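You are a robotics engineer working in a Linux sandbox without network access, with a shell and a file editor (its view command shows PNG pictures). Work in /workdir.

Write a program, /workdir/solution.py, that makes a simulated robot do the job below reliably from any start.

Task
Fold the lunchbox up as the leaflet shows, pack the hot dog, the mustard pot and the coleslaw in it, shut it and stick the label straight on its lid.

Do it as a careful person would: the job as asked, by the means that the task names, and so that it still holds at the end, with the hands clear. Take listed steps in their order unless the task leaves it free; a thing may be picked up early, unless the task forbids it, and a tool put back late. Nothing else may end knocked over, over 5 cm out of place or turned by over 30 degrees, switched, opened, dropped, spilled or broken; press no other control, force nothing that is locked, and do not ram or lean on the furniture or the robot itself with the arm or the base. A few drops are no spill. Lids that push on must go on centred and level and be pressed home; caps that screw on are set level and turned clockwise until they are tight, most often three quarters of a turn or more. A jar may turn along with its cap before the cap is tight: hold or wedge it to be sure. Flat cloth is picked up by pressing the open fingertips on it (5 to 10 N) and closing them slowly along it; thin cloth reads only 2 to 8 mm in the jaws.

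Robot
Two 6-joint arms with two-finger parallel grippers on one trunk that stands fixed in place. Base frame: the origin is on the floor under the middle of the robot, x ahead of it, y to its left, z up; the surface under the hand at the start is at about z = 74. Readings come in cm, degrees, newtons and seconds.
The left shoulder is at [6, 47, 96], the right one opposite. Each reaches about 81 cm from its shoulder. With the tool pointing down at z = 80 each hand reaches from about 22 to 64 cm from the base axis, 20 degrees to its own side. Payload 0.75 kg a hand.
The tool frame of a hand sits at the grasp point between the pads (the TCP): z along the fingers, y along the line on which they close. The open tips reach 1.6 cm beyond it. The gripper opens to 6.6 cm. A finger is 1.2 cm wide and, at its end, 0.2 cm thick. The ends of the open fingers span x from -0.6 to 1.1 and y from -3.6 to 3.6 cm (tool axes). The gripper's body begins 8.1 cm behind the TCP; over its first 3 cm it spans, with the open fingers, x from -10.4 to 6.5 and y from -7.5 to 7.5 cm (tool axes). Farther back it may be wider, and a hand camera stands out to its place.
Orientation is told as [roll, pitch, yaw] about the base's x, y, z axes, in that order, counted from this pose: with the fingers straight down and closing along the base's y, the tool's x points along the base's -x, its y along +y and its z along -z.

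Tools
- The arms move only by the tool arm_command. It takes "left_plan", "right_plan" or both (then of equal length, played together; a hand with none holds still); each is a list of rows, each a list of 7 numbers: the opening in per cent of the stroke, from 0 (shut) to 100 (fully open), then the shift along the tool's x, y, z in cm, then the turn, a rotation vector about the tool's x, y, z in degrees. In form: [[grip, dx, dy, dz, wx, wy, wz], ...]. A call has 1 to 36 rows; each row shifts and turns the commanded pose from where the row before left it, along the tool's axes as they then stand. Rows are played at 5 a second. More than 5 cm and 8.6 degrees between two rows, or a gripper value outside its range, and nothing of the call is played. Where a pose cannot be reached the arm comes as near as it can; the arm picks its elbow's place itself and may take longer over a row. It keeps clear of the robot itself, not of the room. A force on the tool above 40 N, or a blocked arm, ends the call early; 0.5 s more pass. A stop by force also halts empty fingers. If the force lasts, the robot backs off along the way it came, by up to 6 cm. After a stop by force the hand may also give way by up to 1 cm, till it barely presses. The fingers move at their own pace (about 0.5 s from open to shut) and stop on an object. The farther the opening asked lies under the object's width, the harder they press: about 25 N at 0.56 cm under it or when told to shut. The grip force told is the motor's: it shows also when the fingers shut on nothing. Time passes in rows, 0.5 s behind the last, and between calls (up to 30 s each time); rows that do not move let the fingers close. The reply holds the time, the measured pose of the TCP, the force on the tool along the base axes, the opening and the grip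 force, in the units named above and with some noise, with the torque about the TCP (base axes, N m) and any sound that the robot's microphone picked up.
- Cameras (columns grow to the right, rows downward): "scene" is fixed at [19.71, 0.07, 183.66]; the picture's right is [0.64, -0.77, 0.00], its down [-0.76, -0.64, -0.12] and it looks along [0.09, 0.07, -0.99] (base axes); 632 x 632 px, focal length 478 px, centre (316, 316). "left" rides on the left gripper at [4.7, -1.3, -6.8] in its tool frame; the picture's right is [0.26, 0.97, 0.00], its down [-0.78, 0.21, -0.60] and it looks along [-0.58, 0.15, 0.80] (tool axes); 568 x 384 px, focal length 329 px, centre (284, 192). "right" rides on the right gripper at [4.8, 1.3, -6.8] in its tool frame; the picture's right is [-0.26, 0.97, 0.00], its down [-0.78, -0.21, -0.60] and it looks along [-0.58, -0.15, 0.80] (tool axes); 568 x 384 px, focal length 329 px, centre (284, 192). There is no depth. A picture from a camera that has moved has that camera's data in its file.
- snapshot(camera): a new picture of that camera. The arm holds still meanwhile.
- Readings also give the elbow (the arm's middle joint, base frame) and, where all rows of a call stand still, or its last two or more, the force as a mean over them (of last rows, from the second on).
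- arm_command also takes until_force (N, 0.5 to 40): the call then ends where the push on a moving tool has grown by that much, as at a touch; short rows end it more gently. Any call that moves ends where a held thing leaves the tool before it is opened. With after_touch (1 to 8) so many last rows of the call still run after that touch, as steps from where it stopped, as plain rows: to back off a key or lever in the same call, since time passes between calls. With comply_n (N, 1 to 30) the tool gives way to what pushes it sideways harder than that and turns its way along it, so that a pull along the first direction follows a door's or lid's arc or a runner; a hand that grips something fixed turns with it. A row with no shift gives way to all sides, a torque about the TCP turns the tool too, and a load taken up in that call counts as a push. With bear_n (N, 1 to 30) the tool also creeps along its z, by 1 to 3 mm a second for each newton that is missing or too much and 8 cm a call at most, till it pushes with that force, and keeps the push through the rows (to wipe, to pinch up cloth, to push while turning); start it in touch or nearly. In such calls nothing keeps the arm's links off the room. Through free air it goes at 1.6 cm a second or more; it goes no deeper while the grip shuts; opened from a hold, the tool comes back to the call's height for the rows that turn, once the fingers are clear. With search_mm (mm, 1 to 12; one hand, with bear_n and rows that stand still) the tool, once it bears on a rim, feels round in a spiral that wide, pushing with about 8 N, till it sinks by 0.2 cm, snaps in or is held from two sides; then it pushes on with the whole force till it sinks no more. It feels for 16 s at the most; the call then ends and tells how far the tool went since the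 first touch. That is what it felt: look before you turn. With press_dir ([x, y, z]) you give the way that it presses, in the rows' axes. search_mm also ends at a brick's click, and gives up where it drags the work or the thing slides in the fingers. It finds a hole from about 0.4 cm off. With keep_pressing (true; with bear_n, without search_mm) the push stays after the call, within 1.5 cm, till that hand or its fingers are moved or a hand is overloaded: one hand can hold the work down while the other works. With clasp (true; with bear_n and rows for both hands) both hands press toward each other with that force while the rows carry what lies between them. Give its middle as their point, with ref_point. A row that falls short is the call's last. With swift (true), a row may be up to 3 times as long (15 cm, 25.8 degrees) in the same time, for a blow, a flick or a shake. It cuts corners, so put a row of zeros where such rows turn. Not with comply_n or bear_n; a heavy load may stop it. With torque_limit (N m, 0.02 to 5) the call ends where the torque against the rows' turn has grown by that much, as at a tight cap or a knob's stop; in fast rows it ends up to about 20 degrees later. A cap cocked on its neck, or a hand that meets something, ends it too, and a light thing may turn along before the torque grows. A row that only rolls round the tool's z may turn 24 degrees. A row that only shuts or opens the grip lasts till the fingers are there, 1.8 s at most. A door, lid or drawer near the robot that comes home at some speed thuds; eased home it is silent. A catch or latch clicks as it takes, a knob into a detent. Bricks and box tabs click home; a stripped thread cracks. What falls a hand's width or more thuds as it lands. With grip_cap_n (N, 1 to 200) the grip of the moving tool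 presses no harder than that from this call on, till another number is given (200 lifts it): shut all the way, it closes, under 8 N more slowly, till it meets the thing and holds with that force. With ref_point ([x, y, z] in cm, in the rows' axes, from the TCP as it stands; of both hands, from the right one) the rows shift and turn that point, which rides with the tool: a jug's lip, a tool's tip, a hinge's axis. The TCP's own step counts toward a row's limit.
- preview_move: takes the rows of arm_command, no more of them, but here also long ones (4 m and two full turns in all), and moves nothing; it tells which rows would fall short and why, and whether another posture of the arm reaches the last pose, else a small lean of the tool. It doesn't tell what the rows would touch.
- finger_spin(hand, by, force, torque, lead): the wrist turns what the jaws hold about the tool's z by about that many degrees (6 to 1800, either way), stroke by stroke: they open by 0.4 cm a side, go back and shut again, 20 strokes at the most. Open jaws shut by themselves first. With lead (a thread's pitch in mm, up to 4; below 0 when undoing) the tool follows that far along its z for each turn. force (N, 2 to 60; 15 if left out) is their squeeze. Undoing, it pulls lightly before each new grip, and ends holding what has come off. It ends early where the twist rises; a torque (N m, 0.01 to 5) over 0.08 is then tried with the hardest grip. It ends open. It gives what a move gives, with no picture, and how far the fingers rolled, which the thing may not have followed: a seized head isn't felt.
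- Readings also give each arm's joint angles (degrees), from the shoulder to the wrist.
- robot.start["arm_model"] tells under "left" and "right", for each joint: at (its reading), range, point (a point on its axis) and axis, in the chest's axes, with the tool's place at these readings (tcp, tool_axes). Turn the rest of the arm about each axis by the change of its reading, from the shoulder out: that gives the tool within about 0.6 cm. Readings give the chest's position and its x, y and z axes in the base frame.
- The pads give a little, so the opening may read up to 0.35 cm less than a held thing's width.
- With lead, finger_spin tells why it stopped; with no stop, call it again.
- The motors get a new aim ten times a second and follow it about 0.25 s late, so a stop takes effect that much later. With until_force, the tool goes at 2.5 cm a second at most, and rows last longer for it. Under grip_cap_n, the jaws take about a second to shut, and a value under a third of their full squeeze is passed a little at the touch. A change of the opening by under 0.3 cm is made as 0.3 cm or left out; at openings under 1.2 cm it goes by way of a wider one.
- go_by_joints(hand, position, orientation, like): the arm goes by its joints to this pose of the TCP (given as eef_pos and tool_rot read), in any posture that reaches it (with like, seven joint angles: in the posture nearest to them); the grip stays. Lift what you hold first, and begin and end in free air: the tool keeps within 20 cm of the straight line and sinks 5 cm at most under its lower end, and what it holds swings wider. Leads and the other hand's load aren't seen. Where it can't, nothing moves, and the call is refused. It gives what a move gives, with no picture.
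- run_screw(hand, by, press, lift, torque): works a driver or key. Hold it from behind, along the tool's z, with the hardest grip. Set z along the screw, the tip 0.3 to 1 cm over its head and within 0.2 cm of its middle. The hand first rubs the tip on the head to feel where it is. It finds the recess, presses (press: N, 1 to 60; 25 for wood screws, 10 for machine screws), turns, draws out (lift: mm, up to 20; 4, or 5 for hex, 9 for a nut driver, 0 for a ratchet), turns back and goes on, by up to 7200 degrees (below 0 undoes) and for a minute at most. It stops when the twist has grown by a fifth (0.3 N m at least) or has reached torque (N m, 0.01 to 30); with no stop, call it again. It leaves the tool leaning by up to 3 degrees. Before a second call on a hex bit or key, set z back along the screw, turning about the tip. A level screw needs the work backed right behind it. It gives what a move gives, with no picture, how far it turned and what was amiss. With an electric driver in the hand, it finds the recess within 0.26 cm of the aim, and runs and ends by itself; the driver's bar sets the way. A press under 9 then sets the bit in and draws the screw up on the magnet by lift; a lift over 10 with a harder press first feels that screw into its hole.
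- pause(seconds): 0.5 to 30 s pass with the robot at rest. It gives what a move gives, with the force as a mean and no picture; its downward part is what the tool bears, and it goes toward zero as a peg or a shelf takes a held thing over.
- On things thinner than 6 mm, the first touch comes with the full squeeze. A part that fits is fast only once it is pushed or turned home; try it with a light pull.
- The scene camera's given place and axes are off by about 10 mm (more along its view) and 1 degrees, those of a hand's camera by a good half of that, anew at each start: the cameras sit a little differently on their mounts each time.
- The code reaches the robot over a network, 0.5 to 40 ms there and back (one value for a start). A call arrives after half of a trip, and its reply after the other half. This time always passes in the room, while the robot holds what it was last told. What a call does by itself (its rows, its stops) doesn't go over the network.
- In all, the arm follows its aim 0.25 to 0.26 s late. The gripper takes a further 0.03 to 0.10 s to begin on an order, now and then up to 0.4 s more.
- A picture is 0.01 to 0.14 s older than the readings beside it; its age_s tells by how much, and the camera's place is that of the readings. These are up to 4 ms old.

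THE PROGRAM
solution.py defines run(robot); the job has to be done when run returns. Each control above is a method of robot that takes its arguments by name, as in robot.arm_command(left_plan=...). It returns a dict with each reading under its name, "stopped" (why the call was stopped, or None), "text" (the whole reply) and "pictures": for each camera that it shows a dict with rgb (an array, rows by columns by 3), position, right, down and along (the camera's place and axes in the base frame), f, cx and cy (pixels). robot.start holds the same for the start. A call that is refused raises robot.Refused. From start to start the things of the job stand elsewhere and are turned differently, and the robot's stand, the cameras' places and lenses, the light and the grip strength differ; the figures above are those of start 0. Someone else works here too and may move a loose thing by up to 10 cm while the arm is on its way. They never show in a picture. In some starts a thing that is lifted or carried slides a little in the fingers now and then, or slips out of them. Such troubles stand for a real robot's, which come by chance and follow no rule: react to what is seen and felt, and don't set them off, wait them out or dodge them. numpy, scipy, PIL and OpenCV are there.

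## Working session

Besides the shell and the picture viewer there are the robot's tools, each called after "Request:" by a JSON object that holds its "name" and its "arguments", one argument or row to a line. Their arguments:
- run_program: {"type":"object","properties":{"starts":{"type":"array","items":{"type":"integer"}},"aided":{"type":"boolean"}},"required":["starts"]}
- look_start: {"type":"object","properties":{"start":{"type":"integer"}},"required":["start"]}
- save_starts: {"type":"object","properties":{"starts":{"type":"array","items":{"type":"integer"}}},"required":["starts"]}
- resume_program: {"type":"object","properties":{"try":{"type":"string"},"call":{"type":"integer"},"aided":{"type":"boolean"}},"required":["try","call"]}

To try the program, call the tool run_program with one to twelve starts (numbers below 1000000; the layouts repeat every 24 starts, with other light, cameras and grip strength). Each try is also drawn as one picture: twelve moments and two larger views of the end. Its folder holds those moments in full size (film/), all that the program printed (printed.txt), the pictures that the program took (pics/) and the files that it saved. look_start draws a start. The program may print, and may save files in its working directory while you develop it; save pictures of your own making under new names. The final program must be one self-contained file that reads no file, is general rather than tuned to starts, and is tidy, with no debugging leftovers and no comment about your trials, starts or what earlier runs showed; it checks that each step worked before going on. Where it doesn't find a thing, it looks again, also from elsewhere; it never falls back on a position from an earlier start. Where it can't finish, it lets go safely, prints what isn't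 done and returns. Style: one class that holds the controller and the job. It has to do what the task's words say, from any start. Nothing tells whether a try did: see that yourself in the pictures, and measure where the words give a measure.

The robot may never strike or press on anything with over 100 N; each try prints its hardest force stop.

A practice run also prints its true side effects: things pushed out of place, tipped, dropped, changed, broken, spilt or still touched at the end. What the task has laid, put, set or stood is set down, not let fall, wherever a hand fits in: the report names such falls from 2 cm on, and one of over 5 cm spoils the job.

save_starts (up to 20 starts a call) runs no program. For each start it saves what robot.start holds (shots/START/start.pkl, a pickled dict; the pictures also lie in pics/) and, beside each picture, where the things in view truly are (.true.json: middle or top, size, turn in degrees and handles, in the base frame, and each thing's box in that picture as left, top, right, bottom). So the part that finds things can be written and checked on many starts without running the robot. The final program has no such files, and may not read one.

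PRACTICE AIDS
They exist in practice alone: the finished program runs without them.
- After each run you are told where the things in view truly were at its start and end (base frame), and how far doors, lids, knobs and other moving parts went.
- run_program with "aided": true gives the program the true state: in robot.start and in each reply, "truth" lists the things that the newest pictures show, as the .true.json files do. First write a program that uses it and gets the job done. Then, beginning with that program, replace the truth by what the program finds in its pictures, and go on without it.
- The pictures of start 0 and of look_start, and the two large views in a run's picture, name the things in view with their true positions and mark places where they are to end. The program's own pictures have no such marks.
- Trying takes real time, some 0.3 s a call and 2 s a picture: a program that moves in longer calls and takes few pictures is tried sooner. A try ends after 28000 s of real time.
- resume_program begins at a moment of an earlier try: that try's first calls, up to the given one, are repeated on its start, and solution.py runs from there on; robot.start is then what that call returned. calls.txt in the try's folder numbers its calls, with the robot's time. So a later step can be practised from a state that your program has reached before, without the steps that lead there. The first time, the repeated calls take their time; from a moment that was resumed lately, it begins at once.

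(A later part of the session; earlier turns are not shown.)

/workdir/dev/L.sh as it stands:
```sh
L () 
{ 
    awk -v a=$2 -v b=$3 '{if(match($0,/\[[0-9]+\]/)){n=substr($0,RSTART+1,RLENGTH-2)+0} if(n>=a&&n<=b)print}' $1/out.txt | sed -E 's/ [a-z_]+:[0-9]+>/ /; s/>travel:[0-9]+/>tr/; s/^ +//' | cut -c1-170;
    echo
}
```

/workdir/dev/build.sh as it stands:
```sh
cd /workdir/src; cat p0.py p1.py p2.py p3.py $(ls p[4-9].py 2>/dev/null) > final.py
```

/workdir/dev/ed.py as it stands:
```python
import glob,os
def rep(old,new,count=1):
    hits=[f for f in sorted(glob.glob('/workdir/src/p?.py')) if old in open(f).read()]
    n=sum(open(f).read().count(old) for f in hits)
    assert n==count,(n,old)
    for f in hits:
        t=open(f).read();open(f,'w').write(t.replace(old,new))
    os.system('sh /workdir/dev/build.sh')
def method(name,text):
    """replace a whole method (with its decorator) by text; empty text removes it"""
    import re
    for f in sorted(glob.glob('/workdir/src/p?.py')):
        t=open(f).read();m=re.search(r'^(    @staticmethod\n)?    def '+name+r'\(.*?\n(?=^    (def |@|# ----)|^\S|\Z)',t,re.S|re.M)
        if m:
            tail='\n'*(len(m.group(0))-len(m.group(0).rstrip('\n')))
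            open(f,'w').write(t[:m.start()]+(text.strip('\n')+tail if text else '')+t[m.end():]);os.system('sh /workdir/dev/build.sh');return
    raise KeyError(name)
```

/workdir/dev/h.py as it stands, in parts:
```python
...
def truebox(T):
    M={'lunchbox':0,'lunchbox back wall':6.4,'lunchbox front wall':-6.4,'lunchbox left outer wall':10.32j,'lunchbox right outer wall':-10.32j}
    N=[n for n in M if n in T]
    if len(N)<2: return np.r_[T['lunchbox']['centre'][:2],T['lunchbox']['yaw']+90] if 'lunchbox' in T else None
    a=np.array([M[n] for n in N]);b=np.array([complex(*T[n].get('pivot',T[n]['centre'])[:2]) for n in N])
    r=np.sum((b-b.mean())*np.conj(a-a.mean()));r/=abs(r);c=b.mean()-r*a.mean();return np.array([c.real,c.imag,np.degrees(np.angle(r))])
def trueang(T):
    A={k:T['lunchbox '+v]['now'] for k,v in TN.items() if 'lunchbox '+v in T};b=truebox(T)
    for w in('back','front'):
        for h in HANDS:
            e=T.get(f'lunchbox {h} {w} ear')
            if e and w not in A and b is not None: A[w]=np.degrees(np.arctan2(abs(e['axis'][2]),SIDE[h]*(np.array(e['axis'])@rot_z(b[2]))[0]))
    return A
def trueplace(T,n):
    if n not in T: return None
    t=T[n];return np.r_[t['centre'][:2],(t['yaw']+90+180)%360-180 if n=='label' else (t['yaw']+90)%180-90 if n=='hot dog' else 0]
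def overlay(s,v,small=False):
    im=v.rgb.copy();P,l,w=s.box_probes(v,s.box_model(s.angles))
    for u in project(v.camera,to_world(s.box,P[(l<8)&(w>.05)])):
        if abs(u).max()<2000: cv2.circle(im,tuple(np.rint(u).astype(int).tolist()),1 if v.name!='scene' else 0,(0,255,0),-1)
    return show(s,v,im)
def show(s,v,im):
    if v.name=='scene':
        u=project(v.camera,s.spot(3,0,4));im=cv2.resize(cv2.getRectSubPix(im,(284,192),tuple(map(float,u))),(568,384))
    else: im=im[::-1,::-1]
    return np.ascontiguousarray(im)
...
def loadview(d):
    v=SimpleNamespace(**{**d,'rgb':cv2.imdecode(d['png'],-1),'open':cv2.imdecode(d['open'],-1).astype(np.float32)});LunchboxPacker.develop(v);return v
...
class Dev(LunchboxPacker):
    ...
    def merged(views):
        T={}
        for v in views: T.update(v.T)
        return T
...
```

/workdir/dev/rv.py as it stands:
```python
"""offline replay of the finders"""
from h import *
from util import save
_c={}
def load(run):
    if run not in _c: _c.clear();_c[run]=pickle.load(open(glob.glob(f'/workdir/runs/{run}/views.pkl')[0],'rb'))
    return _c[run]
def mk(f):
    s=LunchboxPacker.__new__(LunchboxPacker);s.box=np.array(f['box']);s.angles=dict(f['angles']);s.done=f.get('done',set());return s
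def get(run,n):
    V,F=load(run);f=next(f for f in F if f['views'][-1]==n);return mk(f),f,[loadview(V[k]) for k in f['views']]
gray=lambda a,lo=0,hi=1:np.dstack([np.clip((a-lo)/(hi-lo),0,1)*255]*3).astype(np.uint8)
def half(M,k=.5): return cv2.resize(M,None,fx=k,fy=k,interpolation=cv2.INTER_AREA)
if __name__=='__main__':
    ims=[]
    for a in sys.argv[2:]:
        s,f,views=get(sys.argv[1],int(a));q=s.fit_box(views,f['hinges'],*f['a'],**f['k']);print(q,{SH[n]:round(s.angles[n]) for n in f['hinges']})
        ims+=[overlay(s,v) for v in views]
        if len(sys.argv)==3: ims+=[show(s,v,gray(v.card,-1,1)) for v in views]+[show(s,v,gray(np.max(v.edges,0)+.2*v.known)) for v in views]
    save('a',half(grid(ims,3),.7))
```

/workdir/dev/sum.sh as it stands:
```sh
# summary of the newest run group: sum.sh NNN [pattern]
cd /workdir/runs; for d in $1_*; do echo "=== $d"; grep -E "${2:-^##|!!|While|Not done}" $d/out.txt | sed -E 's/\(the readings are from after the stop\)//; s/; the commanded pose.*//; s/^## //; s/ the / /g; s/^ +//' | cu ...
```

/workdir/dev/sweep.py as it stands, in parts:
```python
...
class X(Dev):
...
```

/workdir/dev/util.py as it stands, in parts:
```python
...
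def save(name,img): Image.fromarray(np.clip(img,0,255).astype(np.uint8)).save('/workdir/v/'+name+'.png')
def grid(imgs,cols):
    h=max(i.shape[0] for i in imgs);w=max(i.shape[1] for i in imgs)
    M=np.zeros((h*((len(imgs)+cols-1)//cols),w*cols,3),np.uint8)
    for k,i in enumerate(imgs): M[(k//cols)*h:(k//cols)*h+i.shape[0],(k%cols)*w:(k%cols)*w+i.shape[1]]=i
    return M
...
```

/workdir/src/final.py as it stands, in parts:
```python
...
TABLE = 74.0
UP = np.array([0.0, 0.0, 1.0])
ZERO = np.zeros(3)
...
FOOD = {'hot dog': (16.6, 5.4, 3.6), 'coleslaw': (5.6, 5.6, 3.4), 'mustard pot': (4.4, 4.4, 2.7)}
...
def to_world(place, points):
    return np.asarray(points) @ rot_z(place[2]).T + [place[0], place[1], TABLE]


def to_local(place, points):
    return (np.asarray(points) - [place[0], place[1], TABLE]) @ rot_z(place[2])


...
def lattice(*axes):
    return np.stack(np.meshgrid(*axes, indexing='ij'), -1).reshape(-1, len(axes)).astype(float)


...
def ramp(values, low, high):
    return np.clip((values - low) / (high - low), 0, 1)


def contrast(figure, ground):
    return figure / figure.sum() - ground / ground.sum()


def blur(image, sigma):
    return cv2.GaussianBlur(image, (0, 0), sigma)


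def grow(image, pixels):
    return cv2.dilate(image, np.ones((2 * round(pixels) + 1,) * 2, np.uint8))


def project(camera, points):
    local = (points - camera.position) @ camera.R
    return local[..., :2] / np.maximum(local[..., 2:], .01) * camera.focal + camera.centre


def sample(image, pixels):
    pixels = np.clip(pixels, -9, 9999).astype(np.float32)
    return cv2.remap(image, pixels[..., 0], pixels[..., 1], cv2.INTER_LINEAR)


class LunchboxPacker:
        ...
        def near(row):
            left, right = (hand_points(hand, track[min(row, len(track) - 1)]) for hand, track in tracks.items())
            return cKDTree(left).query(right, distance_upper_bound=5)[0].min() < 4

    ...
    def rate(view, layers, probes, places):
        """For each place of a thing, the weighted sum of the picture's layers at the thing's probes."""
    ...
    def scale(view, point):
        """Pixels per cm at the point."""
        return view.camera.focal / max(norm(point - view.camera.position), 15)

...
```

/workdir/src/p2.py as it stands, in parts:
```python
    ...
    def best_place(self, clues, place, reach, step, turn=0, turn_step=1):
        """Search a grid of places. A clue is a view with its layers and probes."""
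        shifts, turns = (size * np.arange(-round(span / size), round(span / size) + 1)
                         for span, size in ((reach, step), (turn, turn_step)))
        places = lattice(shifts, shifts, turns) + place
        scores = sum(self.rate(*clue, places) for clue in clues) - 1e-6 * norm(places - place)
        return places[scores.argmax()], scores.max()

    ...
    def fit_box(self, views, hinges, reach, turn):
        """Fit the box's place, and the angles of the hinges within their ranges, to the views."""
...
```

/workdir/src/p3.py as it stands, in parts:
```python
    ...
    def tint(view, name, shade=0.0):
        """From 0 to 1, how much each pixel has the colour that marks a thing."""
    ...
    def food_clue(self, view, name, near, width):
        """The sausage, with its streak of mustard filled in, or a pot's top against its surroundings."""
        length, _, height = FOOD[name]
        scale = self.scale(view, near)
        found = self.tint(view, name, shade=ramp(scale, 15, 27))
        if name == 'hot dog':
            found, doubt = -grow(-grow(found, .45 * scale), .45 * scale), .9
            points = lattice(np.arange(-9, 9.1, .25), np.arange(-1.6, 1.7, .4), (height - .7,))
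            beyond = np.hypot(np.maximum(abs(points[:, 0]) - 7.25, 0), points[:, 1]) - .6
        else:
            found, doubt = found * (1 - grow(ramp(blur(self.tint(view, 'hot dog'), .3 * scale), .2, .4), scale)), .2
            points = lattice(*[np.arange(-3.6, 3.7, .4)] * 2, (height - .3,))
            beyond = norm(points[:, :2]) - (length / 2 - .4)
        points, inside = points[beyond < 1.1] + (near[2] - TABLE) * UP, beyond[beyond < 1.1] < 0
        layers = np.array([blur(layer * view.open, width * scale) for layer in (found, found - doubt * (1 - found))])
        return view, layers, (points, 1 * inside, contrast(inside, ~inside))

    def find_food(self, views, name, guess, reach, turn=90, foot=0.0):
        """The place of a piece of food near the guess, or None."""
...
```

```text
truly, at the start (base frame, cm): lunchbox middle [26.6, 25.8, 74.2], turned -107.0 degrees; hot dog middle [30.6, 52.0, 76.0], turned -82.0 degrees; lunchbox inside top [27.0, 25.7, 74.3], turned -107.0 degrees; mustard pot middle [47.1, 52.2, 75.3], turned 165.0 degrees; coleslaw middle [58.3, 38.2, 75.7], turned -162.0 degrees; label middle [29.4, -25.2, 81.5], turned -94.0 degrees; lunchbox right back ear middle [32.0, 10.8, 74.2], turned to -0.0 degrees (shut 90.0, open 0.0); lunchbox right inner wall middle [20.8, 6.2, 74.2], turned to -0.0 degrees (shut 90.0, open 0.0); lunchbox right wall top middle [21.8, 9.5, 74.2], turned to -0.0 degrees (shut 90.0, open 0.0); lunchbox right outer wall middle [22.8, 12.9, 74.2], turned to 0.0 degrees (shut 90.0, open 0.0); lunchbox right lid wing middle [41.6, 9.3, 74.2], turned to 0.0 degrees (shut 90.0, open 0.0); lunchbox left inner wall middle [32.5, 45.4, 74.1], turned to -0.0 degrees (shut 90.0, open 0.0); lunchbox left wall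 top middle [31.5, 42.1, 74.2], turned to -0.0 degrees (shut 90.0, open 0.0); lunchbox left back ear middle [39.3, 35.4, 74.2], turned to 0.0 degrees (shut 90.0, open 0.0); lunchbox left outer wall middle [30.5, 38.7, 74.2], turned to 0.0 degrees (shut 90.0, open 0.0); lunchbox back wall middle [35.8, 23.1, 74.2], turned to -0.0 degrees (shut 90.0, open 0.0)
truly, at the end (base frame, cm): label middle [38.6, 5.1, 80.4], turned -88.0 degrees; pink runner stone middle [35.0, -46.0, 74.9], turned -90.0 degrees; thumb nut middle [25.0, -44.5, 74.8], turned 180.0 degrees; crank arm middle [43.1, -50.7, 76.8], turned -90.0 degrees; grey bed stone middle [35.0, -55.0, 74.9], turned -90.0 degrees; label feeder middle [32.0, -25.4, 77.7], turned -94.0 degrees; mill bridge middle [48.5, -51.5, 76.4], turned -90.0 degrees; parts rest middle [46.5, -51.5, 74.8], turned -90.0 degrees; lunchbox left wall top middle [38.3, 17.3, 80.5], turned to 82.2 degrees (shut 90.0, open 0.0); lunchbox left outer wall middle [38.3, 17.6, 77.3], turned to 89.6 degrees (shut 90.0, open 0.0); lunchbox left inner wall middle [38.3, 16.9, 77.4], turned to 97.1 degrees (shut 90.0, open 0.0); lunchbox left lid wing middle [38.4, 16.5, 77.9], turned to 89.1 degrees (shut 90.0, open 0.0); iron mill base middle [39.0, -75.0, 79.4], turned -90.0 degrees; lunchbox lid middle [38.6, 7.2, 80.2], turned to 91.5 degrees (shut 90.0, open 0.0); lunchbox front wall middle [32.1, 7.1, 77.3], turned to 89.3 degrees (shut 90.0, open 0.0); lunchbox tuck flap middle [32.4, 7.1, 77.2], turned to 88.1 degrees (shut 90.0, open 0.0)
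truly, parts that move: lunchbox right back ear turns from 90 (shut) to 0 (open) degrees: -0 at the start, -38.9 to 148.7 on the way, 89.6 at the end; lunchbox right inner wall turns from 90 (shut) to 0 (open) degrees: -0 at the start, -0 to 109.3 on the way, 87.1 at the end; lunchbox right wall top turns from 90 (shut) to 0 (open) degrees: -0 at the start, -0 to 99.6 on the way, 92.2 at the end; lunchbox right outer wall turns from 90 (shut) to 0 (open) degrees: 0 at the start, 0 to 90.4 on the way, 89.6 at the end; lunchbox right lid wing turns from 90 (shut) to 0 (open) degrees: 0 at the start, -9.1 to 156.4 on the way, 93 at the end; lunchbox left inner wall turns from 90 (shut) to 0 (open) degrees: -0 at the start, -0 to 109.7 on the way, 97.1 at the end; lunchbox left wall top turns from 90 (shut) to 0 (open) degrees: -0 at the start, -0 to 99 on the way, 82.2 at the end; lunchbox left back ear turns from 90 (shut) to 0 (open) degrees: 0 at the start, -38.9 to 151 on the way, 89.6 at the end

start 130: the program ran to its end; ended at 400 s after 205 calls; force stops 0; side effects: none; picture: runs/153_start130/film.png
truly, at the start (base frame, cm): lunchbox middle [29.7, 15.2, 74.1], turned -62.0 degrees; hot dog middle [42.6, 34.9, 76.1], turned 15.0 degrees; lunchbox inside top [30.1, 15.4, 74.3], turned -62.0 degrees; mustard pot middle [54.3, 46.1, 75.3], turned 158.0 degrees; coleslaw middle [35.1, 45.8, 75.7], turned 1.0 degrees; label middle [42.5, -34.1, 81.5], turned -83.0 degrees; lunchbox right front ear middle [27.4, -0.6, 74.2], turned to -0.0 degrees (shut 90.0, open 0.0); lunchbox right outer wall middle [36.0, 3.3, 74.2], turned to -0.0 degrees (shut 90.0, open 0.0); lunchbox right wall top middle [37.6, 0.2, 74.2], turned to -0.0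 degrees (shut 90.0, open 0.0); lunchbox right inner wall middle [39.2, -2.9, 74.2], turned to -0.0 degrees (shut 90.0, open 0.0); lunchbox front wall middle [21.3, 10.8, 74.1], turned to 0.0 degrees (shut 90.0, open 0.0); lunchbox right back ear middle [44.0, 8.2, 74.1], turned to 0.0 degrees (shut 90.0, open 0.0); lunchbox back wall middle [38.2, 19.7, 74.1], turned to -0.0 degrees (shut 90.0, open 0.0); lunchbox right lid wing middle [52.0, 13.9, 74.1], turned to 0.0 degrees (shut 90.0, open 0.0); lunchbox left outer wall middle [23.4, 27.1, 74.2], turned to 0.0 degrees (shut 90.0, open 0.0); lunchbox left lid wing middle [41.2, 34.3, 74.1], turned to -0.0 degrees (shut 90.0, open 0.0)
truly, at the end (base frame, cm): lunchbox middle [37.3, 8.5, 74.1], turned -113.0 degrees; hot dog middle [31.1, 46.2, 75.8], turned 0.0 degrees; lunchbox inside top [37.6, 8.3, 74.3], turned -113.0 degrees; mustard pot middle [54.3, 46.1, 75.3], turned 158.0 degrees; coleslaw middle [45.2, 46.2, 75.7], turned 1.0 degrees; label middle [42.5, -34.1, 81.5], turned -83.0 degrees; lunchbox left lid wing middle [47.5, 16.6, 86.8], turned to 13.4 degrees (shut 90.0, open 0.0); lunchbox tuck flap middle [43.5, 5.8, 95.7], turned to 0.1 degrees (shut 90.0, open 0.0); lunchbox right lid wing middle [38.8, -4.8, 86.8], turned to -1.1 degrees (shut 90.0, open 0.0); lunchbox lid middle [43.4, 5.8, 86.7], turned to 1.0 degrees (shut 90.0, open 0.0); lunchbox left back ear middle [49.1, 17.2, 77.1], turned to -18.3 degrees (shut 90.0, open 0.0); lunchbox left front ear middle [33.7, 24.1, 74.2], turned to 1.1 degrees (shut 90.0, open 0.0); lunchbox left outer wall middle [42.6, 20.9, 74.2], turned to 0.2 degrees (shut 90.0, open 0.0); lunchbox left wall top middle [44.0, 24.1, 74.2], turned to 0.8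 degrees (shut 90.0, open 0.0); lunchbox right back ear middle [39.0, -6.1, 77.1], turned to -18.3 degrees (shut 90.0, open 0.0); lunchbox right front ear middle [23.5, 0.5, 74.2], turned to 0.6 degrees (shut 90.0, open 0.0)
truly, parts that move: lunchbox right front ear turns from 90 (shut) to 0 (open) degrees: -0 at the start, -0 to 1.4 on the way, 0.6 at the end; lunchbox right outer wall turns from 90 (shut) to 0 (open) degrees: -0 at the start, -0 to 1 on the way, -0 at the end; lunchbox right wall top turns from 90 (shut) to 0 (open) degrees: -0 at the start, -0 to 0.8 on the way, 0.6 at the end; lunchbox right inner wall turns from 90 (shut) to 0 (open) degrees: -0 at the start, -0.1 to 0.1 on the way, -0.1 at the end; lunchbox front wall turns from 90 (shut) to 0 (open) degrees: 0 at the start, 0 to 0.6 on the way, 0.6 at the end; lunchbox right back ear turns from 90 (shut) to 0 (open) degrees: 0 at the start, -36.9 to 1.4 on the way, -18.3 at the end; lunchbox back wall turns from 90 (shut) to 0 (open) degrees: -0 at the start, -0 to 150.1 on the way, 88.2 at the end; lunchbox right lid wing turns from 90 (shut) to 0 (open) degrees: 0 at the start, -4.2 to 0.3 on the way, -1.1 at the end

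start 131: the program ran to its end; ended at 930 s after 504 calls; force stops 0; side effects: none; picture: runs/153_start131/film.png
truly, at the start (base frame, cm): lunchbox middle [31.7, 8.8, 74.2], turned -69.0 degrees; hot dog middle [24.1, 39.4, 76.0], turned -60.0 degrees; lunchbox inside top [32.1, 9.0, 74.3], turned -69.0 degrees; mustard pot middle [45.7, 38.0, 75.3], turned -170.0 degrees; coleslaw middle [43.7, 28.5, 76.0], turned 70.0 degrees; label middle [39.1, -30.0, 81.5], turned -116.0 degrees; lunchbox right outer wall middle [36.6, -3.7, 74.1], turned to 0.0 degrees (shut 90.0, open 0.0); lunchbox right wall top middle [37.9, -7.0, 74.1], turned to 0.0 degrees (shut 90.0, open 0.0); lunchbox right inner wall middle [39.2, -10.2, 74.1], turned to 0.0 degrees (shut 90.0, open 0.0); lunchbox right front ear middle [27.6, -6.6, 74.2], turned to -0.0 degrees (shut 90.0, open 0.0); lunchbox right back ear middle [45.2, 0.3, 74.1], turned to 0.0 degrees (shut 90.0, open 0.0); lunchbox left lid wing middle [45.3, 26.6, 74.1], turned to -0.0 degrees (shut 90.0, open 0.0); lunchbox front wall middle [22.8, 5.4, 74.2], turned to 0.0 degrees (shut 90.0, open 0.0); lunchbox left back ear middle [35.8, 24.3, 74.2], turned to 0.0 degrees (shut 90.0, open 0.0); lunchbox back wall middle [40.6, 12.3, 74.2], turned to 0.0 degrees (shut 90.0, open 0.0); lunchbox left inner wall middle [24.3, 27.9, 74.1], turned to -0.0 degrees (shut 90.0, open 0.0)
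truly, at the end (base frame, cm): label middle [38.1, 4.5, 80.4], turned -91.0 degrees; thumb nut middle [25.0, -54.5, 74.8], turned 180.0 degrees; pink runner stone middle [35.0, -56.0, 74.9], turned -90.0 degrees; label feeder middle [41.5, -31.2, 77.7], turned -116.0 degrees; crank arm middle [43.1, -60.7, 76.8], turned -90.0 degrees; grey bed stone middle [35.0, -65.0, 74.9], turned -90.0 degrees; mill bridge middle [48.5, -61.5, 76.4], turned -90.0 degrees; lunchbox left wall top middle [38.1, 16.5, 80.5], turned to 82.3 degrees (shut 90.0, open 0.0); parts rest middle [46.5, -61.5, 74.8], turned -90.0 degrees; lunchbox left outer wall middle [38.1, 16.8, 77.3], turned to 89.6 degrees (shut 90.0, open 0.0); lunchbox left inner wall middle [38.1, 16.1, 77.4], turned to 97.0 degrees (shut 90.0, open 0.0); lunchbox left lid wing middle [38.2, 15.6, 77.9], turned to 91.1 degrees (shut 90.0, open 0.0); lunchbox lid middle [38.2, 6.5, 80.2], turned to 91.5 degrees (shut 90.0, open 0.0); lunchbox front wall middle [31.7, 6.4, 77.3], turned to 89.4 degrees (shut 90.0, open 0.0); lunchbox tuck flap middle [32.0, 6.4, 77.2], turned to 88.1 degrees (shut 90.0, open 0.0)
truly, parts that move: lunchbox right outer wall turns from 90 (shut) to 0 (open) degrees: 0 at the start, 0 to 90.4 on the way, 89.6 at the end; lunchbox right wall top turns from 90 (shut) to 0 (open) degrees: 0 at the start, 0 to 99.6 on the way, 93.4 at the end; lunchbox right inner wall turns from 90 (shut) to 0 (open) degrees: 0 at the start, 0 to 109.9 on the way, 85.9 at the end; lunchbox right front ear turns from 90 (shut) to 0 (open) degrees: -0 at the start, -20.5 to 145.6 on the way, 89.6 at the end; lunchbox right back ear turns from 90 (shut) to 0 (open) degrees: 0 at the start, -61.9 to 149.7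 on the way, 89.6 at the end; lunchbox left lid wing turns from 90 (shut) to 0 (open) degrees: -0 at the start, -27.5 to 152.9 on the way, 91.1 at the end; lunchbox front wall turns from 90 (shut) to 0 (open) degrees: 0 at the start, 0 to 145.3 on the way, 89.4 at the end; lunchbox left back ear turns from 90 (shut) to 0 (open) degrees: 0 at the start, -62 to 146.1 on the way, 89.6 at the end
```

```bash
cd /workdir; sh dev/sum.sh 153 'While|Not done|force|CRASH|## end|packed|scene False|glance:96[12] '
```

```text
=== 153_start120
The lunchbox is packed and labelled.;end [513] 933s real 1622s;
=== 153_start121
The lunchbox is packed and labelled.;end [495] 904s real 1669s;
=== 153_start122
The lunchbox is packed and labelled.;end [535] 936s real 1635s;
=== 153_start123
The lunchbox is packed and labelled.;end [510] 946s real 1628s;
=== 153_start124
* calibrated 30.7 11.0 17.4 err -0.09 -0.38 -0.16 scene False;While trying to make room: hot dog is not to be seen;The lunchbox is packed and labelled.;end [514] 913s real 1697s;
=== 153_start125
!! stopped in row 12 (right hand): force on tool passed its limit at 40 N ;While trying to raise front wall: stopped in row 12 (right hand): force on tool passed its limit at 40 N ;The lunchbox is packed and labelled.;end [493] 879s real 1558s;
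=== 153_start126
The lunchbox is packed and labelled.;end [494] 899s real 1568s;
=== 153_start127
The lunchbox is packed and labelled.;end [525] 948s real 1743s;
=== 153_start128
The lunchbox is packed and labelled.;end [510] 916s real 1716s;
=== 153_start129
The lunchbox is packed and labelled.;end [499] 936s real 1638s;
=== 153_start130
While trying to raise back wall: box is not where it should be;While trying to raise back wall: left arm does not reach there;While trying to raise back wall: left arm does not reach there;end [205] 400s real 614s;
=== 153_start131
The lunchbox is packed and labelled.;end [504] 930s real 1624s;
```

```bash
cd /workdir/runs; . ../dev/L.sh; grep "##" 153_start130/out.txt | tr '\n' ';'; echo; n=$(grep -m1 "## .*raise the back" 153_start130/out.txt | grep -oE "[0-9]+" | head -1); L 153_start130 $((n+17)) 205 | grep -v "genexpr" | cut -c1-190; grep -B6 -A1 "force on tool" 153_start125/out.txt | head -9 | cut -c1-160; grep -B13 "not to be seen" 153_start124/out.txt | grep -v "coleslaw\|mustard" | sed -E 's/ [a-z_]+:[0-9]+>/ /' | cut -c1-130
```

```text
## [0] 0s find the blank;## [30] 45s make room;## [118] 140s raise the back wall;## [157] 240s take stock;## [170] 266s raise the back wall;## [178] 304s take stock;## [188] 335s raise the back wall;## [195] 370s take stock;## [205] 400s raise the back wall;## end [205] 400s real 614s;
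[135] 164.7 take_wing:1335>lift_wing:1326 R(20.0 -5.2 0.2) e(2 0 -1) F(2 1 14) g0.00
[136] 171.9 take_wing:1341>tr L(21.0 15.1 5.6) e(-0 -0 -1) F(-11 2 3) g3.90
[137] 175.7 take_wing:1342 L(20.6 10.4 1.3) e(3 3 3) F(-0 4 10) g0.18
[138] 177.0 take_wing:1344>pinch:1095>grip:498 L(20.6 10.5 1.3) e(3 3 3) F(0 4 10) g0.18
[139] 181.2 fold_back:1353 R(-2.9 -11.8 0.3) e(1 2 -1) F(-0 -0 16) g0.00
[140] 189.1 fold_back:1355 L(14.6 10.9 11.8) e(6 4 1) F(-8 3 6) g0.18
[141] 190.0 fold_back:1355 L(15.8 10.8 10.9) e(5 3 1) F(-8 4 6) g0.18
[142] 192.8 fold_back:1358 L(26.1 8.6 10.2) e(-6 -5 -6) F(-20 -0 5) g0.21 R(6.6 -11.6 0.3) e(-1 3 -1) F(-7 -4 14) g0.00
* fit[144] q0.26 true(38.2 8.1 -9.6) err(0.2 -0.4 -0.1) B~41(+9) Lid~7(-7)
[145] 197.3 set_back_crease:1386 L(2.2 11.1 13.9) e(6 6 7) F(10 6 -2) g0.18 R(1.0 -12.4 0.2) e(-1 2 -1) F(-4 -3 20) g0.00
[146] 199.3 set_back_crease:1387 R(1.1 -12.9 6.4) e(-0 -4 -9) F(6 4 -10) g0.00
[147] 203.8 set_back_crease:1388 L(-4.2 10.5 9.4) e(-0 0 2) F(2 0 6) g0.18 R(2.8 -6.0 3.5) e(-0 0 -2) F(3 2 3) g0.00
[148] 205.6 set_back_crease:1391 L(-5.6 10.6 6.9) e(4 1 6) F(4 2 9) g0.21 R(2.4 -6.3 1.9) e(2 -3 -9) F(7 3 13) g0.00
[150] 229.7 set_back_crease:1393 R(-3.1 -19.0 11.8) e(-1 0 -2) F(8 7 -5) g0.00
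[151] 233.8 set_back_crease:1394 L(6.5 10.5 14.0) e(1 -0 -0) F(-10 2 5) g0.18
[152] 235.6 grip:498 R(-3.1 -19.1 11.8) e(-1 -1 -2) F(4 4 -5) g6.60
* fit[154] q0.11 true(36.0 8.4 -24.1) err(0.5 0.6 1.5) lBE~-18(+18) lW~12(-12) rBE~-18(+18)
[155] 236.8 glance:963 R(-2.9 -18.8 13.5) e(1 2 0) F(0 1 -5) g6.60
[156] 239.6 glance:964>tr R(-3.0 -12.5 26.1) e(-0 1 1) F(4 1 -4) g6.60
* fit[157] q0.10 true(36.1 8.4 -23.8) err(1.2 3.4 0.4) lBE~-18(+18) lW~12(-12)
While trying to raise the back wall: the box is not where it should be
## [157] 240s take stock
* fit[166] q0.21 true(36.2 8.4 -23.4) err(-0.5 0.5 -2.0) Lid=3 T=0 lFE=1 lBE=-18(-4) lO=1 lW=12(+4) rBE=-18(-14) rO=0(+18) rT=1(+85) rW=-1(-9) B=88 F=1(+35)
* fit[170] q0.40 true(36.3 8.4 -23.3) err(-0.2 0.1 -0.2) B=88(+4) Lid=3(-7) T=0(+4) lBE=-18(-4) lO=1 lT=1 lI=0 lW=12 rBE=-18(+16) rW=-1
## [170] 266s raise the back wall
[171] 282.5 take_wing:1337>pin:1091>tr R(15.3 -18.1 21.1) e(0 -1 -1) F(7 11 -1) g3.20
[172] 290.2 take_wing:1337>pin:1091>tr R(-3.4 -18.1 11.4) e(0 1 -0) F(-4 -6 3) g0.00
[173] 291.8 take_wing:1337>pin:1091>tr R(-2.9 -11.9 1.9) e(1 1 1) F(-3 -7 6) g0.00
[174] 293.1 take_wing:1337>pin:1092 R(-2.9 -11.8 0.3) e(1 2 -1) F(-2 -6 20) g0.00
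[175] 297.2 take_wing:1341>tr L(7.6 16.2 14.4) e(-3 0 -4) F(2 -0 3) g3.98
[176] 300.6 take_wing:1342 L(5.7 10.6 14.1) e(0 1 1) F(-10 4 6) g0.18
[177] 301.9 take_wing:1344>pinch:1095>grip:498 L(5.7 10.6 14.1) e(0 1 1) F(-9 4 5) g0.18
[178] 304.4 fold_back:1353 R(-3.0 -11.8 0.2) e(0 2 -1) F(-2 -6 18) g0.00
While trying to raise the back wall: the left arm does not reach there
## [178] 304s take stock
* fit[188] q0.38 true(36.1 8.4 -23.5) err(-0.0 0.1 0.0) Lid=0 T=0(+4) lFE=1(+7) lBE=-18 lO=0 lT=1 lW=10(+4) rFE=1 rBE=-18 rW=-1 B=89 F=1(+7)
## [188] 335s raise the back wall
[189] 350.2 take_wing:1337>pin:1091>tr R(5.5 -14.4 22.9) e(-0 -1 -2) F(4 10 -3) g2.44
[190] 356.1 take_wing:1337>pin:1091>tr R(-2.9 -12.0 2.0) e(1 -0 1) F(-3 -6 6) g0.00
[191] 357.5 take_wing:1337>pin:1092 R(-2.8 -12.0 0.3) e(2 0 -1) F(-4 -4 17) g0.00
[192] 362.7 take_wing:1341>tr L(8.7 16.0 14.5) e(-2 -0 -1) F(2 0 3) g4.03
[193] 366.1 take_wing:1342 L(6.5 10.5 14.2) e(-0 0 2) F(-10 1 6) g0.18
[194] 367.4 take_wing:1344>pinch:1095>grip:498 L(6.6 10.5 14.2) e(0 0 2) F(-9 2 6) g0.18
[195] 370.0 fold_back:1353 R(-2.8 -11.9 0.2) e(2 1 -1) F(-2 -4 17) g0.00
While trying to raise the back wall: the left arm does not reach there
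## [195] 370s take stock
* fit[205] q0.38 true(36.1 8.3 -22.8) err(-0.1 0.1 -0.4) Lid=1 T=0 lFE=1(+9) lBE=-18 lO=0 lT=1 lW=13(+5) rFE=1 rBE=-18 rW=-1 B=88 F=1
## [205] 400s raise the back wall
## end [205] 400s real 614s

  [35] 53.4 sort_food:1241>seek_food:1032>travel:603 L(2.6 30.6 27.0) e(1 2 0) F(9 1 2) g6.59
* hot dog[36] None true(30.4 38.9 45.0)
  [37] 56.0 sort_food:1241>seek_food:1032>travel:603 L(21.9 22.2 27.1) e(-2 0 1) F(-12 1 -3) g6.59
* hot dog[38] None true(30.4 38.9 45.0)
  [39] 58.0 sort_food:1241>seek_food:1031>travel:603 R(-17.0 -52.3 24.1) e(1 -1 1) F(9 1 3) g6.59
  [40] 60.5 sort_food:1241>seek_food:1032>travel:603 L(-2.7 8.9 27.0) e(2 0 0) F(8 -10 2) g6.59
* hot dog[41] None true(30.4 38.9 45.0)
  [42] 61.9 sort_food:1241>seek_food:1031>travel:603 R(-17.1 -52.4 24.1) e(0 -2 1) F(7 1 2) g6.59
  [43] 64.1 sort_food:1241>seek_food:1032>travel:603 L(13.8 1.7 27.2) e(1 0 2) F(-11 6 -3) g6.59
* hot dog[44] None true(30.4 38.9 45.0)
  [45] 65.5 sort_food:1241>seek_food:1031>travel:603 R(-17.1 -52.4 24.1) e(-0 -2 1) F(7 2 -0) g6.59
  [46] 67.6 sort_food:1241>seek_food:1032>travel:603 L(-3.9 -13.8 27.3) e(-1 -0 3) F(-9 14 -4) g6.59
* hot dog[47] None true(30.4 38.9 45.0)
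While trying to make room: the hot dog is not to be seen
```

```bash
cd /workdir/runs; grep -B6 -m1 "passed its limit" 153_start125/out.txt | sed -E 's/ [a-z_]+:[0-9]+>/ /' | cut -c1-150; for d in 14[78]_* 153_*; do grep -E "fold_front:[0-9]+>pin:[0-9]+ R" $d/out.txt | head -1 | awk '{printf "%s %s; ",$9,$12}'; done; cd ../dev; python3 - <<'EOF'
from rv import *
V,F=load('153_start124')
ims=[]
for f in F:
    if f['kind']=='food' and f['a'][0]=='hot dog' and f['views'][-1]<75:
        s,_,views=get('153_start124',f['views'][-1]);v=views[0];t=trueplace(v.T,'hot dog')
        if t is None: continue
        p=s.find_food(views,*f['a'])
        cl=[s.food_clue(v,'hot dog',to_world(t,ZERO),.12)];pl,sc=s.best_place(cl,t,1.2,.2,4,1)
        u=project(v.camera,to_world(pl,lattice(np.arange(-7,7,.25),(-.5,0,.5),(2.9,))));c=sample(v.colours,u[None])[0];c=c[c.sum(1)>0]
        print(v.n,p,round(sc,2),np.median(c,0).round(2) if len(c) else None)
        if v.n in(34,36): ims+=[show(s,v,v.rgb),show(s,v,gray(s.tint(v,'hot dog')))]
save('a',half(grid(ims,2),.7))
s,f,views=get('153_start130',154)
for n in (154,157):
  for hinges in ({}, {'left wing':(-30,40)}):
    s,f,views=get('153_start130',n);s.angles.update({'left back ear':-20,'right back ear':-20})
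    q=s.fit_box(views,hinges,*f['a']);print(n,q,s.box-truebox(Dev.merged(views)),s.angles['left wing'])
EOF
```

```text
  [150] 239.2 pin:1091>travel:603 R(2.2 -11.2 1.9) e(2 1 1) F(-7 -7 6) g0.00
  [151] 240.9 pin:1092 R(2.1 -11.1 0.4) e(1 2 1) F(-7 -6 26) g0.00
  [152] 245.1 pry:1296>travel:603 L(-9.7 -4.8 4.5) e(1 2 -2) F(-5 11 2) g6.38
  [153] 246.2 pry:1297 L(-9.9 -4.8 1.1) e(-1 2 -2) F(1 -3 3) g6.38
  [154] 248.9 pry:1301 L(-7.8 -4.8 3.9) e(-5 2 -4) F(-11 15 1) g3.85
  [155] 252.1 fold_front:1426 L(-0.7 -4.8 4.0) e(-3 2 3) F(2 -3 3) g3.76
   !! stopped in row 12 (right hand): the force on the tool passed its limit at 40 N (the readings are from after the stop); the commanded pose is now
-0) 28); 1) 30); -1) 27); 0) 26); 1) 30); -2) 24); -0) 27); -0) 25); 2) 28); 1) 32); -1) 22); 1) 28); 1) 29); 0) 26); 0) 24); 0) 25); 1) 27); -0) 29); -1) 24); 1) 29); -0) 27); 1) 27); -0) 25); 1) 29); 1) 28); -0) 25); 1) 26); -0) 26); 0) 26); 1) 29); 0) 26); -0) 30); 34 None 0.44 [0.91 0.58 0.29]
36 None 0.34 [0.94 0.61 0.34]
38 None 0.12 [0.85 0.47 0.25]
41 None 0.25 [0.92 0.62 0.37]
44 None 0.0 None
47 None 0.0 None
57 [30.44 39.   45.  ] 0.62 [0.89 0.51 0.24]
154 0.11730902026429889 [-0.68  0.3   2.  ] 0
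154 0.12237480699951045 [-0.73  0.41  2.3 ] 14
157 0.07440567468398064 [-0.07  3.18  1.25] 0
157 0.08902336100996067 [-0.39  2.5   0.25] 18
```

View /workdir/v/a.png

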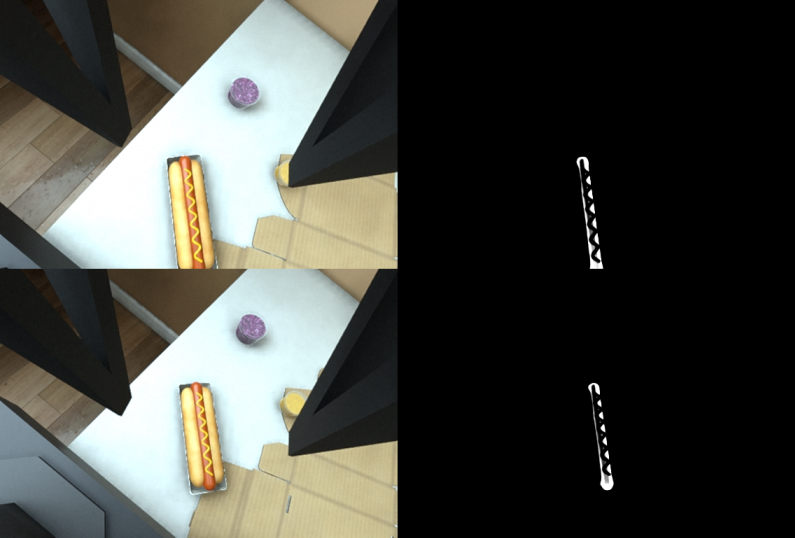

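```bash
cd /workdir/dev; cat > t11.py <<'EOF'
from rv import *
import final
def clue(self,view,name,near,width,P):
    length,_,height=FOOD[name];scale=self.scale(view,near)
    red, green, blue = np.moveaxis(view.colours, 2, 0) / (3 * view.light)
    found=ramp(red-np.maximum(green,blue),*P[0])*ramp(view.light,.15,.25)
    found,doubt=-grow(-grow(found,P[1]*scale),P[1]*scale),(.9 if width<.3 else P[2])
    points = lattice(np.arange(-9, 9.1, .25), np.arange(-1.6, 1.7, .4), (height - .7,))
    beyond = np.hypot(np.maximum(abs(points[:, 0]) - 7.25, 0), points[:, 1]) - .6
    points, inside = points[beyond < 1.1] + (near[2] - TABLE) * UP, beyond[beyond < 1.1] < 0
    layers = np.array([blur(layer * view.open, width * scale) for layer in (found, found - doubt * (1 - found))])
    return view, layers, (points, 1 * inside, contrast(inside, ~inside))
PS=[((.16,.25),.45,.9),((.16,.25),.45,.4),((.16,.25),.65,.4),((.15,.22),.65,.4)]
R=[[] for _ in PS]
for d in sys.argv[2:]:
    run=os.path.basename(d)
    if not os.path.exists(d+'/views.pkl'): continue
    V,F=load(run)
    for f in F:
        if f['kind']=='food' and f['a'][0]=='hot dog':
            s,_,views=mk(f),f,[loadview(V[k]) for k in f['views']];t=trueplace(views[0].T,'hot dog')
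            if t is None: continue
            t=t+f['shift']*[1,1,0]
            if abs(t-f['a'][1])[:2].max()>f['a'][2]: continue
            for k,P in enumerate(PS):
                s.food_clue=lambda *a:clue(s,*a,P);p=s.find_food(views,*f['a'])
                foot=f['a'][4] if len(f['a'])>4 else 0
                e=[np.nan]*4 if p is None else [*to_local(t,to_world(p,ZERO))[:2],(p[2]-t[2]+90)%180-90,s.rate(*s.food_clue(views[0],'hot dog',to_world(f['a'][1],foot*UP),.12),p[None])[0]]
                R[k].append((run,views[0].n,f['a'][2],views[0].hands['left'].p[2]-TABLE,*e))
pickle.dump(R,open(sys.argv[1],'wb'))
EOF
export OMP_NUM_THREADS=1 OPENBLAS_NUM_THREADS=1; (timeout 550 python3 t11.py /tmp/a.pkl ../runs/153_* ../runs/133_* & timeout 550 python3 t11.py /tmp/b.pkl ../runs/14[78]_* ; wait); python3 - <<'EOF'
import pickle,numpy as np
A,B=[pickle.load(open(f'/tmp/{x}.pkl','rb')) for x in 'ab']
for a,b in zip(A,B):
    r=a+b;X=np.array([x[2:] for x in r],float);print('--')
    for nm,m in(('seek',X[:,0]>20),('box',X[:,0]==9),('high',(X[:,0]==3)&(X[:,1]>12)),('mid',(X[:,0]==3)&(X[:,1]<12)&(X[:,1]>3)),('low',(X[:,0]==3)&(X[:,1]<3))):
        Y=X[m];ok=~np.isnan(Y[:,2]);print(nm,len(Y),'miss',(~ok).sum(),'p95',np.percentile(abs(Y[ok,2:5]),95,axis=0).round(2),'max',abs(Y[ok,2:5]).max(0).round(1),'score',np.percentile(Y[ok,5],[0,5,50]).round(2))
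EOF
```

```text
--
seek 169 miss 11 p95 [0.59 0.36 1.5 ] max [5.9 0.4 3.1] score [0.3  0.46 0.83]
box 40 miss 0 p95 [0.48 0.17 1.11] max [0.5 0.3 1.8] score [0.82 0.82 0.83]
high 83 miss 0 p95 [0.45 0.39 1.08] max [0.8 0.7 1.5] score [0.66 0.73 0.84]
mid 250 miss 0 p95 [0.76 0.47 1.96] max [1.3 1.1 2.6] score [0.37 0.55 0.63]
low 95 miss 0 p95 [3.45 0.56 3.32] max [4.4 1.1 4.6] score [0.37 0.41 0.55]
--
seek 169 miss 7 p95 [0.52 0.37 1.44] max [1.2 0.4 3.1] score [0.32 0.48 0.83]
box 40 miss 0 p95 [0.48 0.17 1.11] max [0.5 0.3 1.8] score [0.82 0.82 0.83]
high 83 miss 0 p95 [0.45 0.39 1.08] max [0.8 0.7 1.5] score [0.66 0.73 0.84]
mid 250 miss 0 p95 [0.78 0.46 1.98] max [1.3 1.1 2.6] score [0.37 0.55 0.63]
low 95 miss 0 p95 [3.48 0.55 3.32] max [4.4 1.1 4.6] score [0.37 0.41 0.55]
--
seek 169 miss 5 p95 [0.56 0.37 1.47] max [1.2 0.4 3.1] score [0.32 0.68 0.85]
box 40 miss 0 p95 [0.48 0.17 1.08] max [0.5 0.3 1.3] score [0.77 0.77 0.82]
high 83 miss 0 p95 [0.48 0.39 1.  ] max [0.8 0.7 1.5] score [0.79 0.8  0.85]
mid 250 miss 0 p95 [0.76 0.48 1.92] max [1.3 0.8 2.6] score [0.37 0.57 0.64]
low 95 miss 0 p95 [3.1  0.49 2.78] max [4.4 1.1 3.8] score [0.39 0.45 0.59]
--
seek 169 miss 5 p95 [0.59 0.38 1.48] max [1.2 0.5 3.1] score [0.31 0.66 0.82]
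box 40 miss 0 p95 [0.49 0.24 1.1 ] max [0.6 0.3 1.8] score [0.65 0.66 0.74]
high 83 miss 0 p95 [0.44 0.41 1.29] max [0.8 0.7 1.5] score [0.71 0.76 0.83]
mid 250 miss 0 p95 [0.82 0.5  1.8 ] max [1.3 0.9 2.6] score [0.37 0.53 0.61]
low 95 miss 0 p95 [2.8  0.52 3.04] max [3.9 0.9 3.6] score [0.38 0.44 0.58]
```

```bash
cd /workdir/dev; python3 - <<'EOF'
from ed import *
rep("found, doubt = -grow(-grow(found, .45 * scale), .45 * scale), .9","found, doubt = -grow(-grow(found, .65 * scale), .65 * scale), np.interp(width, [.12, .5], [.9, .4])")
EOF
python3 - <<'EOF'
from rv import *
s,f,views=get('153_start130',157);v=views[0];T=v.T
s.box=truebox(T)+f['shift'];s.angles.update(trueang(T));print(f['shift'],{SH[k]:round(a) for k,a in s.angles.items() if abs(a)>2})
ims=[overlay(s,v)];print(s.fit_box(views,{},1,4),s.box-truebox(T))
ims+=[show(s,v,gray(v.card,-1,1)),show(s,v,gray(np.max(v.edges,0)+.2*v.known))]
save('a',half(grid(ims,3),.75))
EOF
```

```text
[-1.17 -0.2   0.56] {'B': 89, 'Lid': 3, 'lFE': 3, 'lBE': -18, 'lO': 5, 'lW': 12}
0.12726005196333318 [-2.07 -0.73 -0.94]
```

View /workdir/v/a.png

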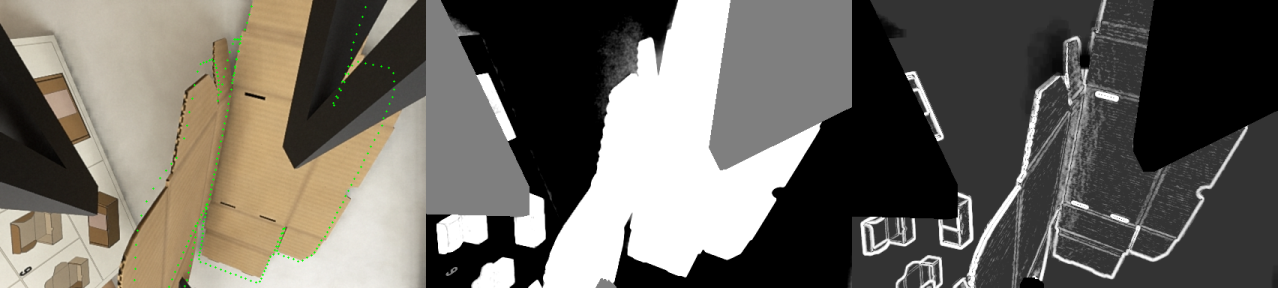

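```bash
cd /workdir/runs; for d in 133_* 14[78]_* 153_*; do [ -f $d/out.txt ] && echo $d $(grep -m1 -A1 -E "fold_back:[0-9]+ L.* R\(" $d/out.txt | sed -E 's/.* R\(([^)]*)\) (e.*) g.*/\2/; s/.*(true\([^)]*\)).*/\1/') $(grep -A1 -m1 -E "fold_back:[0-9]+>grip" $d/out.txt | grep fit | sed -E 's/.*(q[-0-9.]+ true\([^)]*\)).*/\1/') $(grep -m1 calibrated $d/out.txt | awk '{print $7,$8,$9}'); done | grep true | sed 's/_start/_/; s/true//g' | sort -t'(' -k4,4n | awk 'NR<=12||NR%6==0'
```

```text
147_98 e(-0 3 -0) F(-7 -3 16) (37.9 8.3 -9.5) q0.15 (37.1 8.4 -17.5) -0.16 -0.01 0.01
153_130 e(-1 3 -1) F(-7 -4 14) (38.2 8.1 -9.6) q0.11 (36.0 8.4 -24.1) -1.17 -0.20 0.56
153_128 e(-2 5 1) F(-8 -5 18) (39.0 7.4 -6.8) q0.30 (38.7 7.1 -6.7) -0.20 0.04 -0.05
133_67 e(-4 2 -1) F(-8 -4 14) (39.3 7.2 -6.7) q0.30 (39.4 6.0 -5.9) -1.17 -0.17 -0.11
148_101 e(-6 4 2) F(-12 -6 18) (39.6 6.8 -5.5) q0.30 (39.3 6.2 -8.4) -0.09 0.39 -0.08
133_50 e(-7 4 -2) F(-9 -3 14) (39.7 5.1 -2.9) q0.18 (39.6 6.0 -4.0) 0.24 0.31 -0.13
147_111 e(-3 1 -1) F(-8 -5 14) (39.7 7.6 -4.9) q0.19 (39.5 6.9 -6.2) -0.69 -0.27 -0.33
147_104 e(-7 6 1) F(-11 -4 18) (39.9 7.3 -4.6) q0.28 (39.7 6.7 -4.4) -0.17 0.02 0.34
147_90 e(-7 7 2) F(-12 -5 18) (39.9 7.4 -5.8) q0.17 (39.3 7.0 -8.2) 0.37 -0.28 -0.73
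148_119 e(-8 3 1) F(-12 -5 17) (39.9 8.2 -4.2) q0.22 (39.7 7.8 -7.3) -0.11 0.08 0.18
153_127 e(-7 5 1) F(-13 -6 18) (39.9 7.2 -5.4) q0.24 (39.7 6.4 -6.1) -0.11 0.19 -0.02
153_131 e(-8 5 -0) F(-11 -6 19) (39.9 6.9 -5.1) q0.16 (39.4 6.1 -8.6) -0.46 -0.09 0.60
153_120 e(-7 5 1) F(-12 -6 18) (40.0 7.5 -4.8) q0.24 (39.1 7.2 -9.4) 0.11 0.03 0.03
133_33 e(-8 4 1) F(-11 -6 18) (40.2 9.1 -4.4) q0.15 (40.5 8.5 -8.4) -0.21 -0.42 -0.65
148_110 e(-8 6 1) F(-12 -7 20) (40.2 9.7 -4.6) q0.34 (39.4 9.9 -8.3) 0.03 0.33 -0.22
153_124 e(-6 5 0) F(-13 -6 18) (40.3 7.2 -5.8) q0.19 (39.7 6.2 -9.6) -0.09 -0.38 -0.16
148_99 e(-9 5 0) F(-9 -2 15) (40.7 6.6 -1.3) q-0.01 (46.7 6.8 36.5) -0.15 -0.20 -0.29
```

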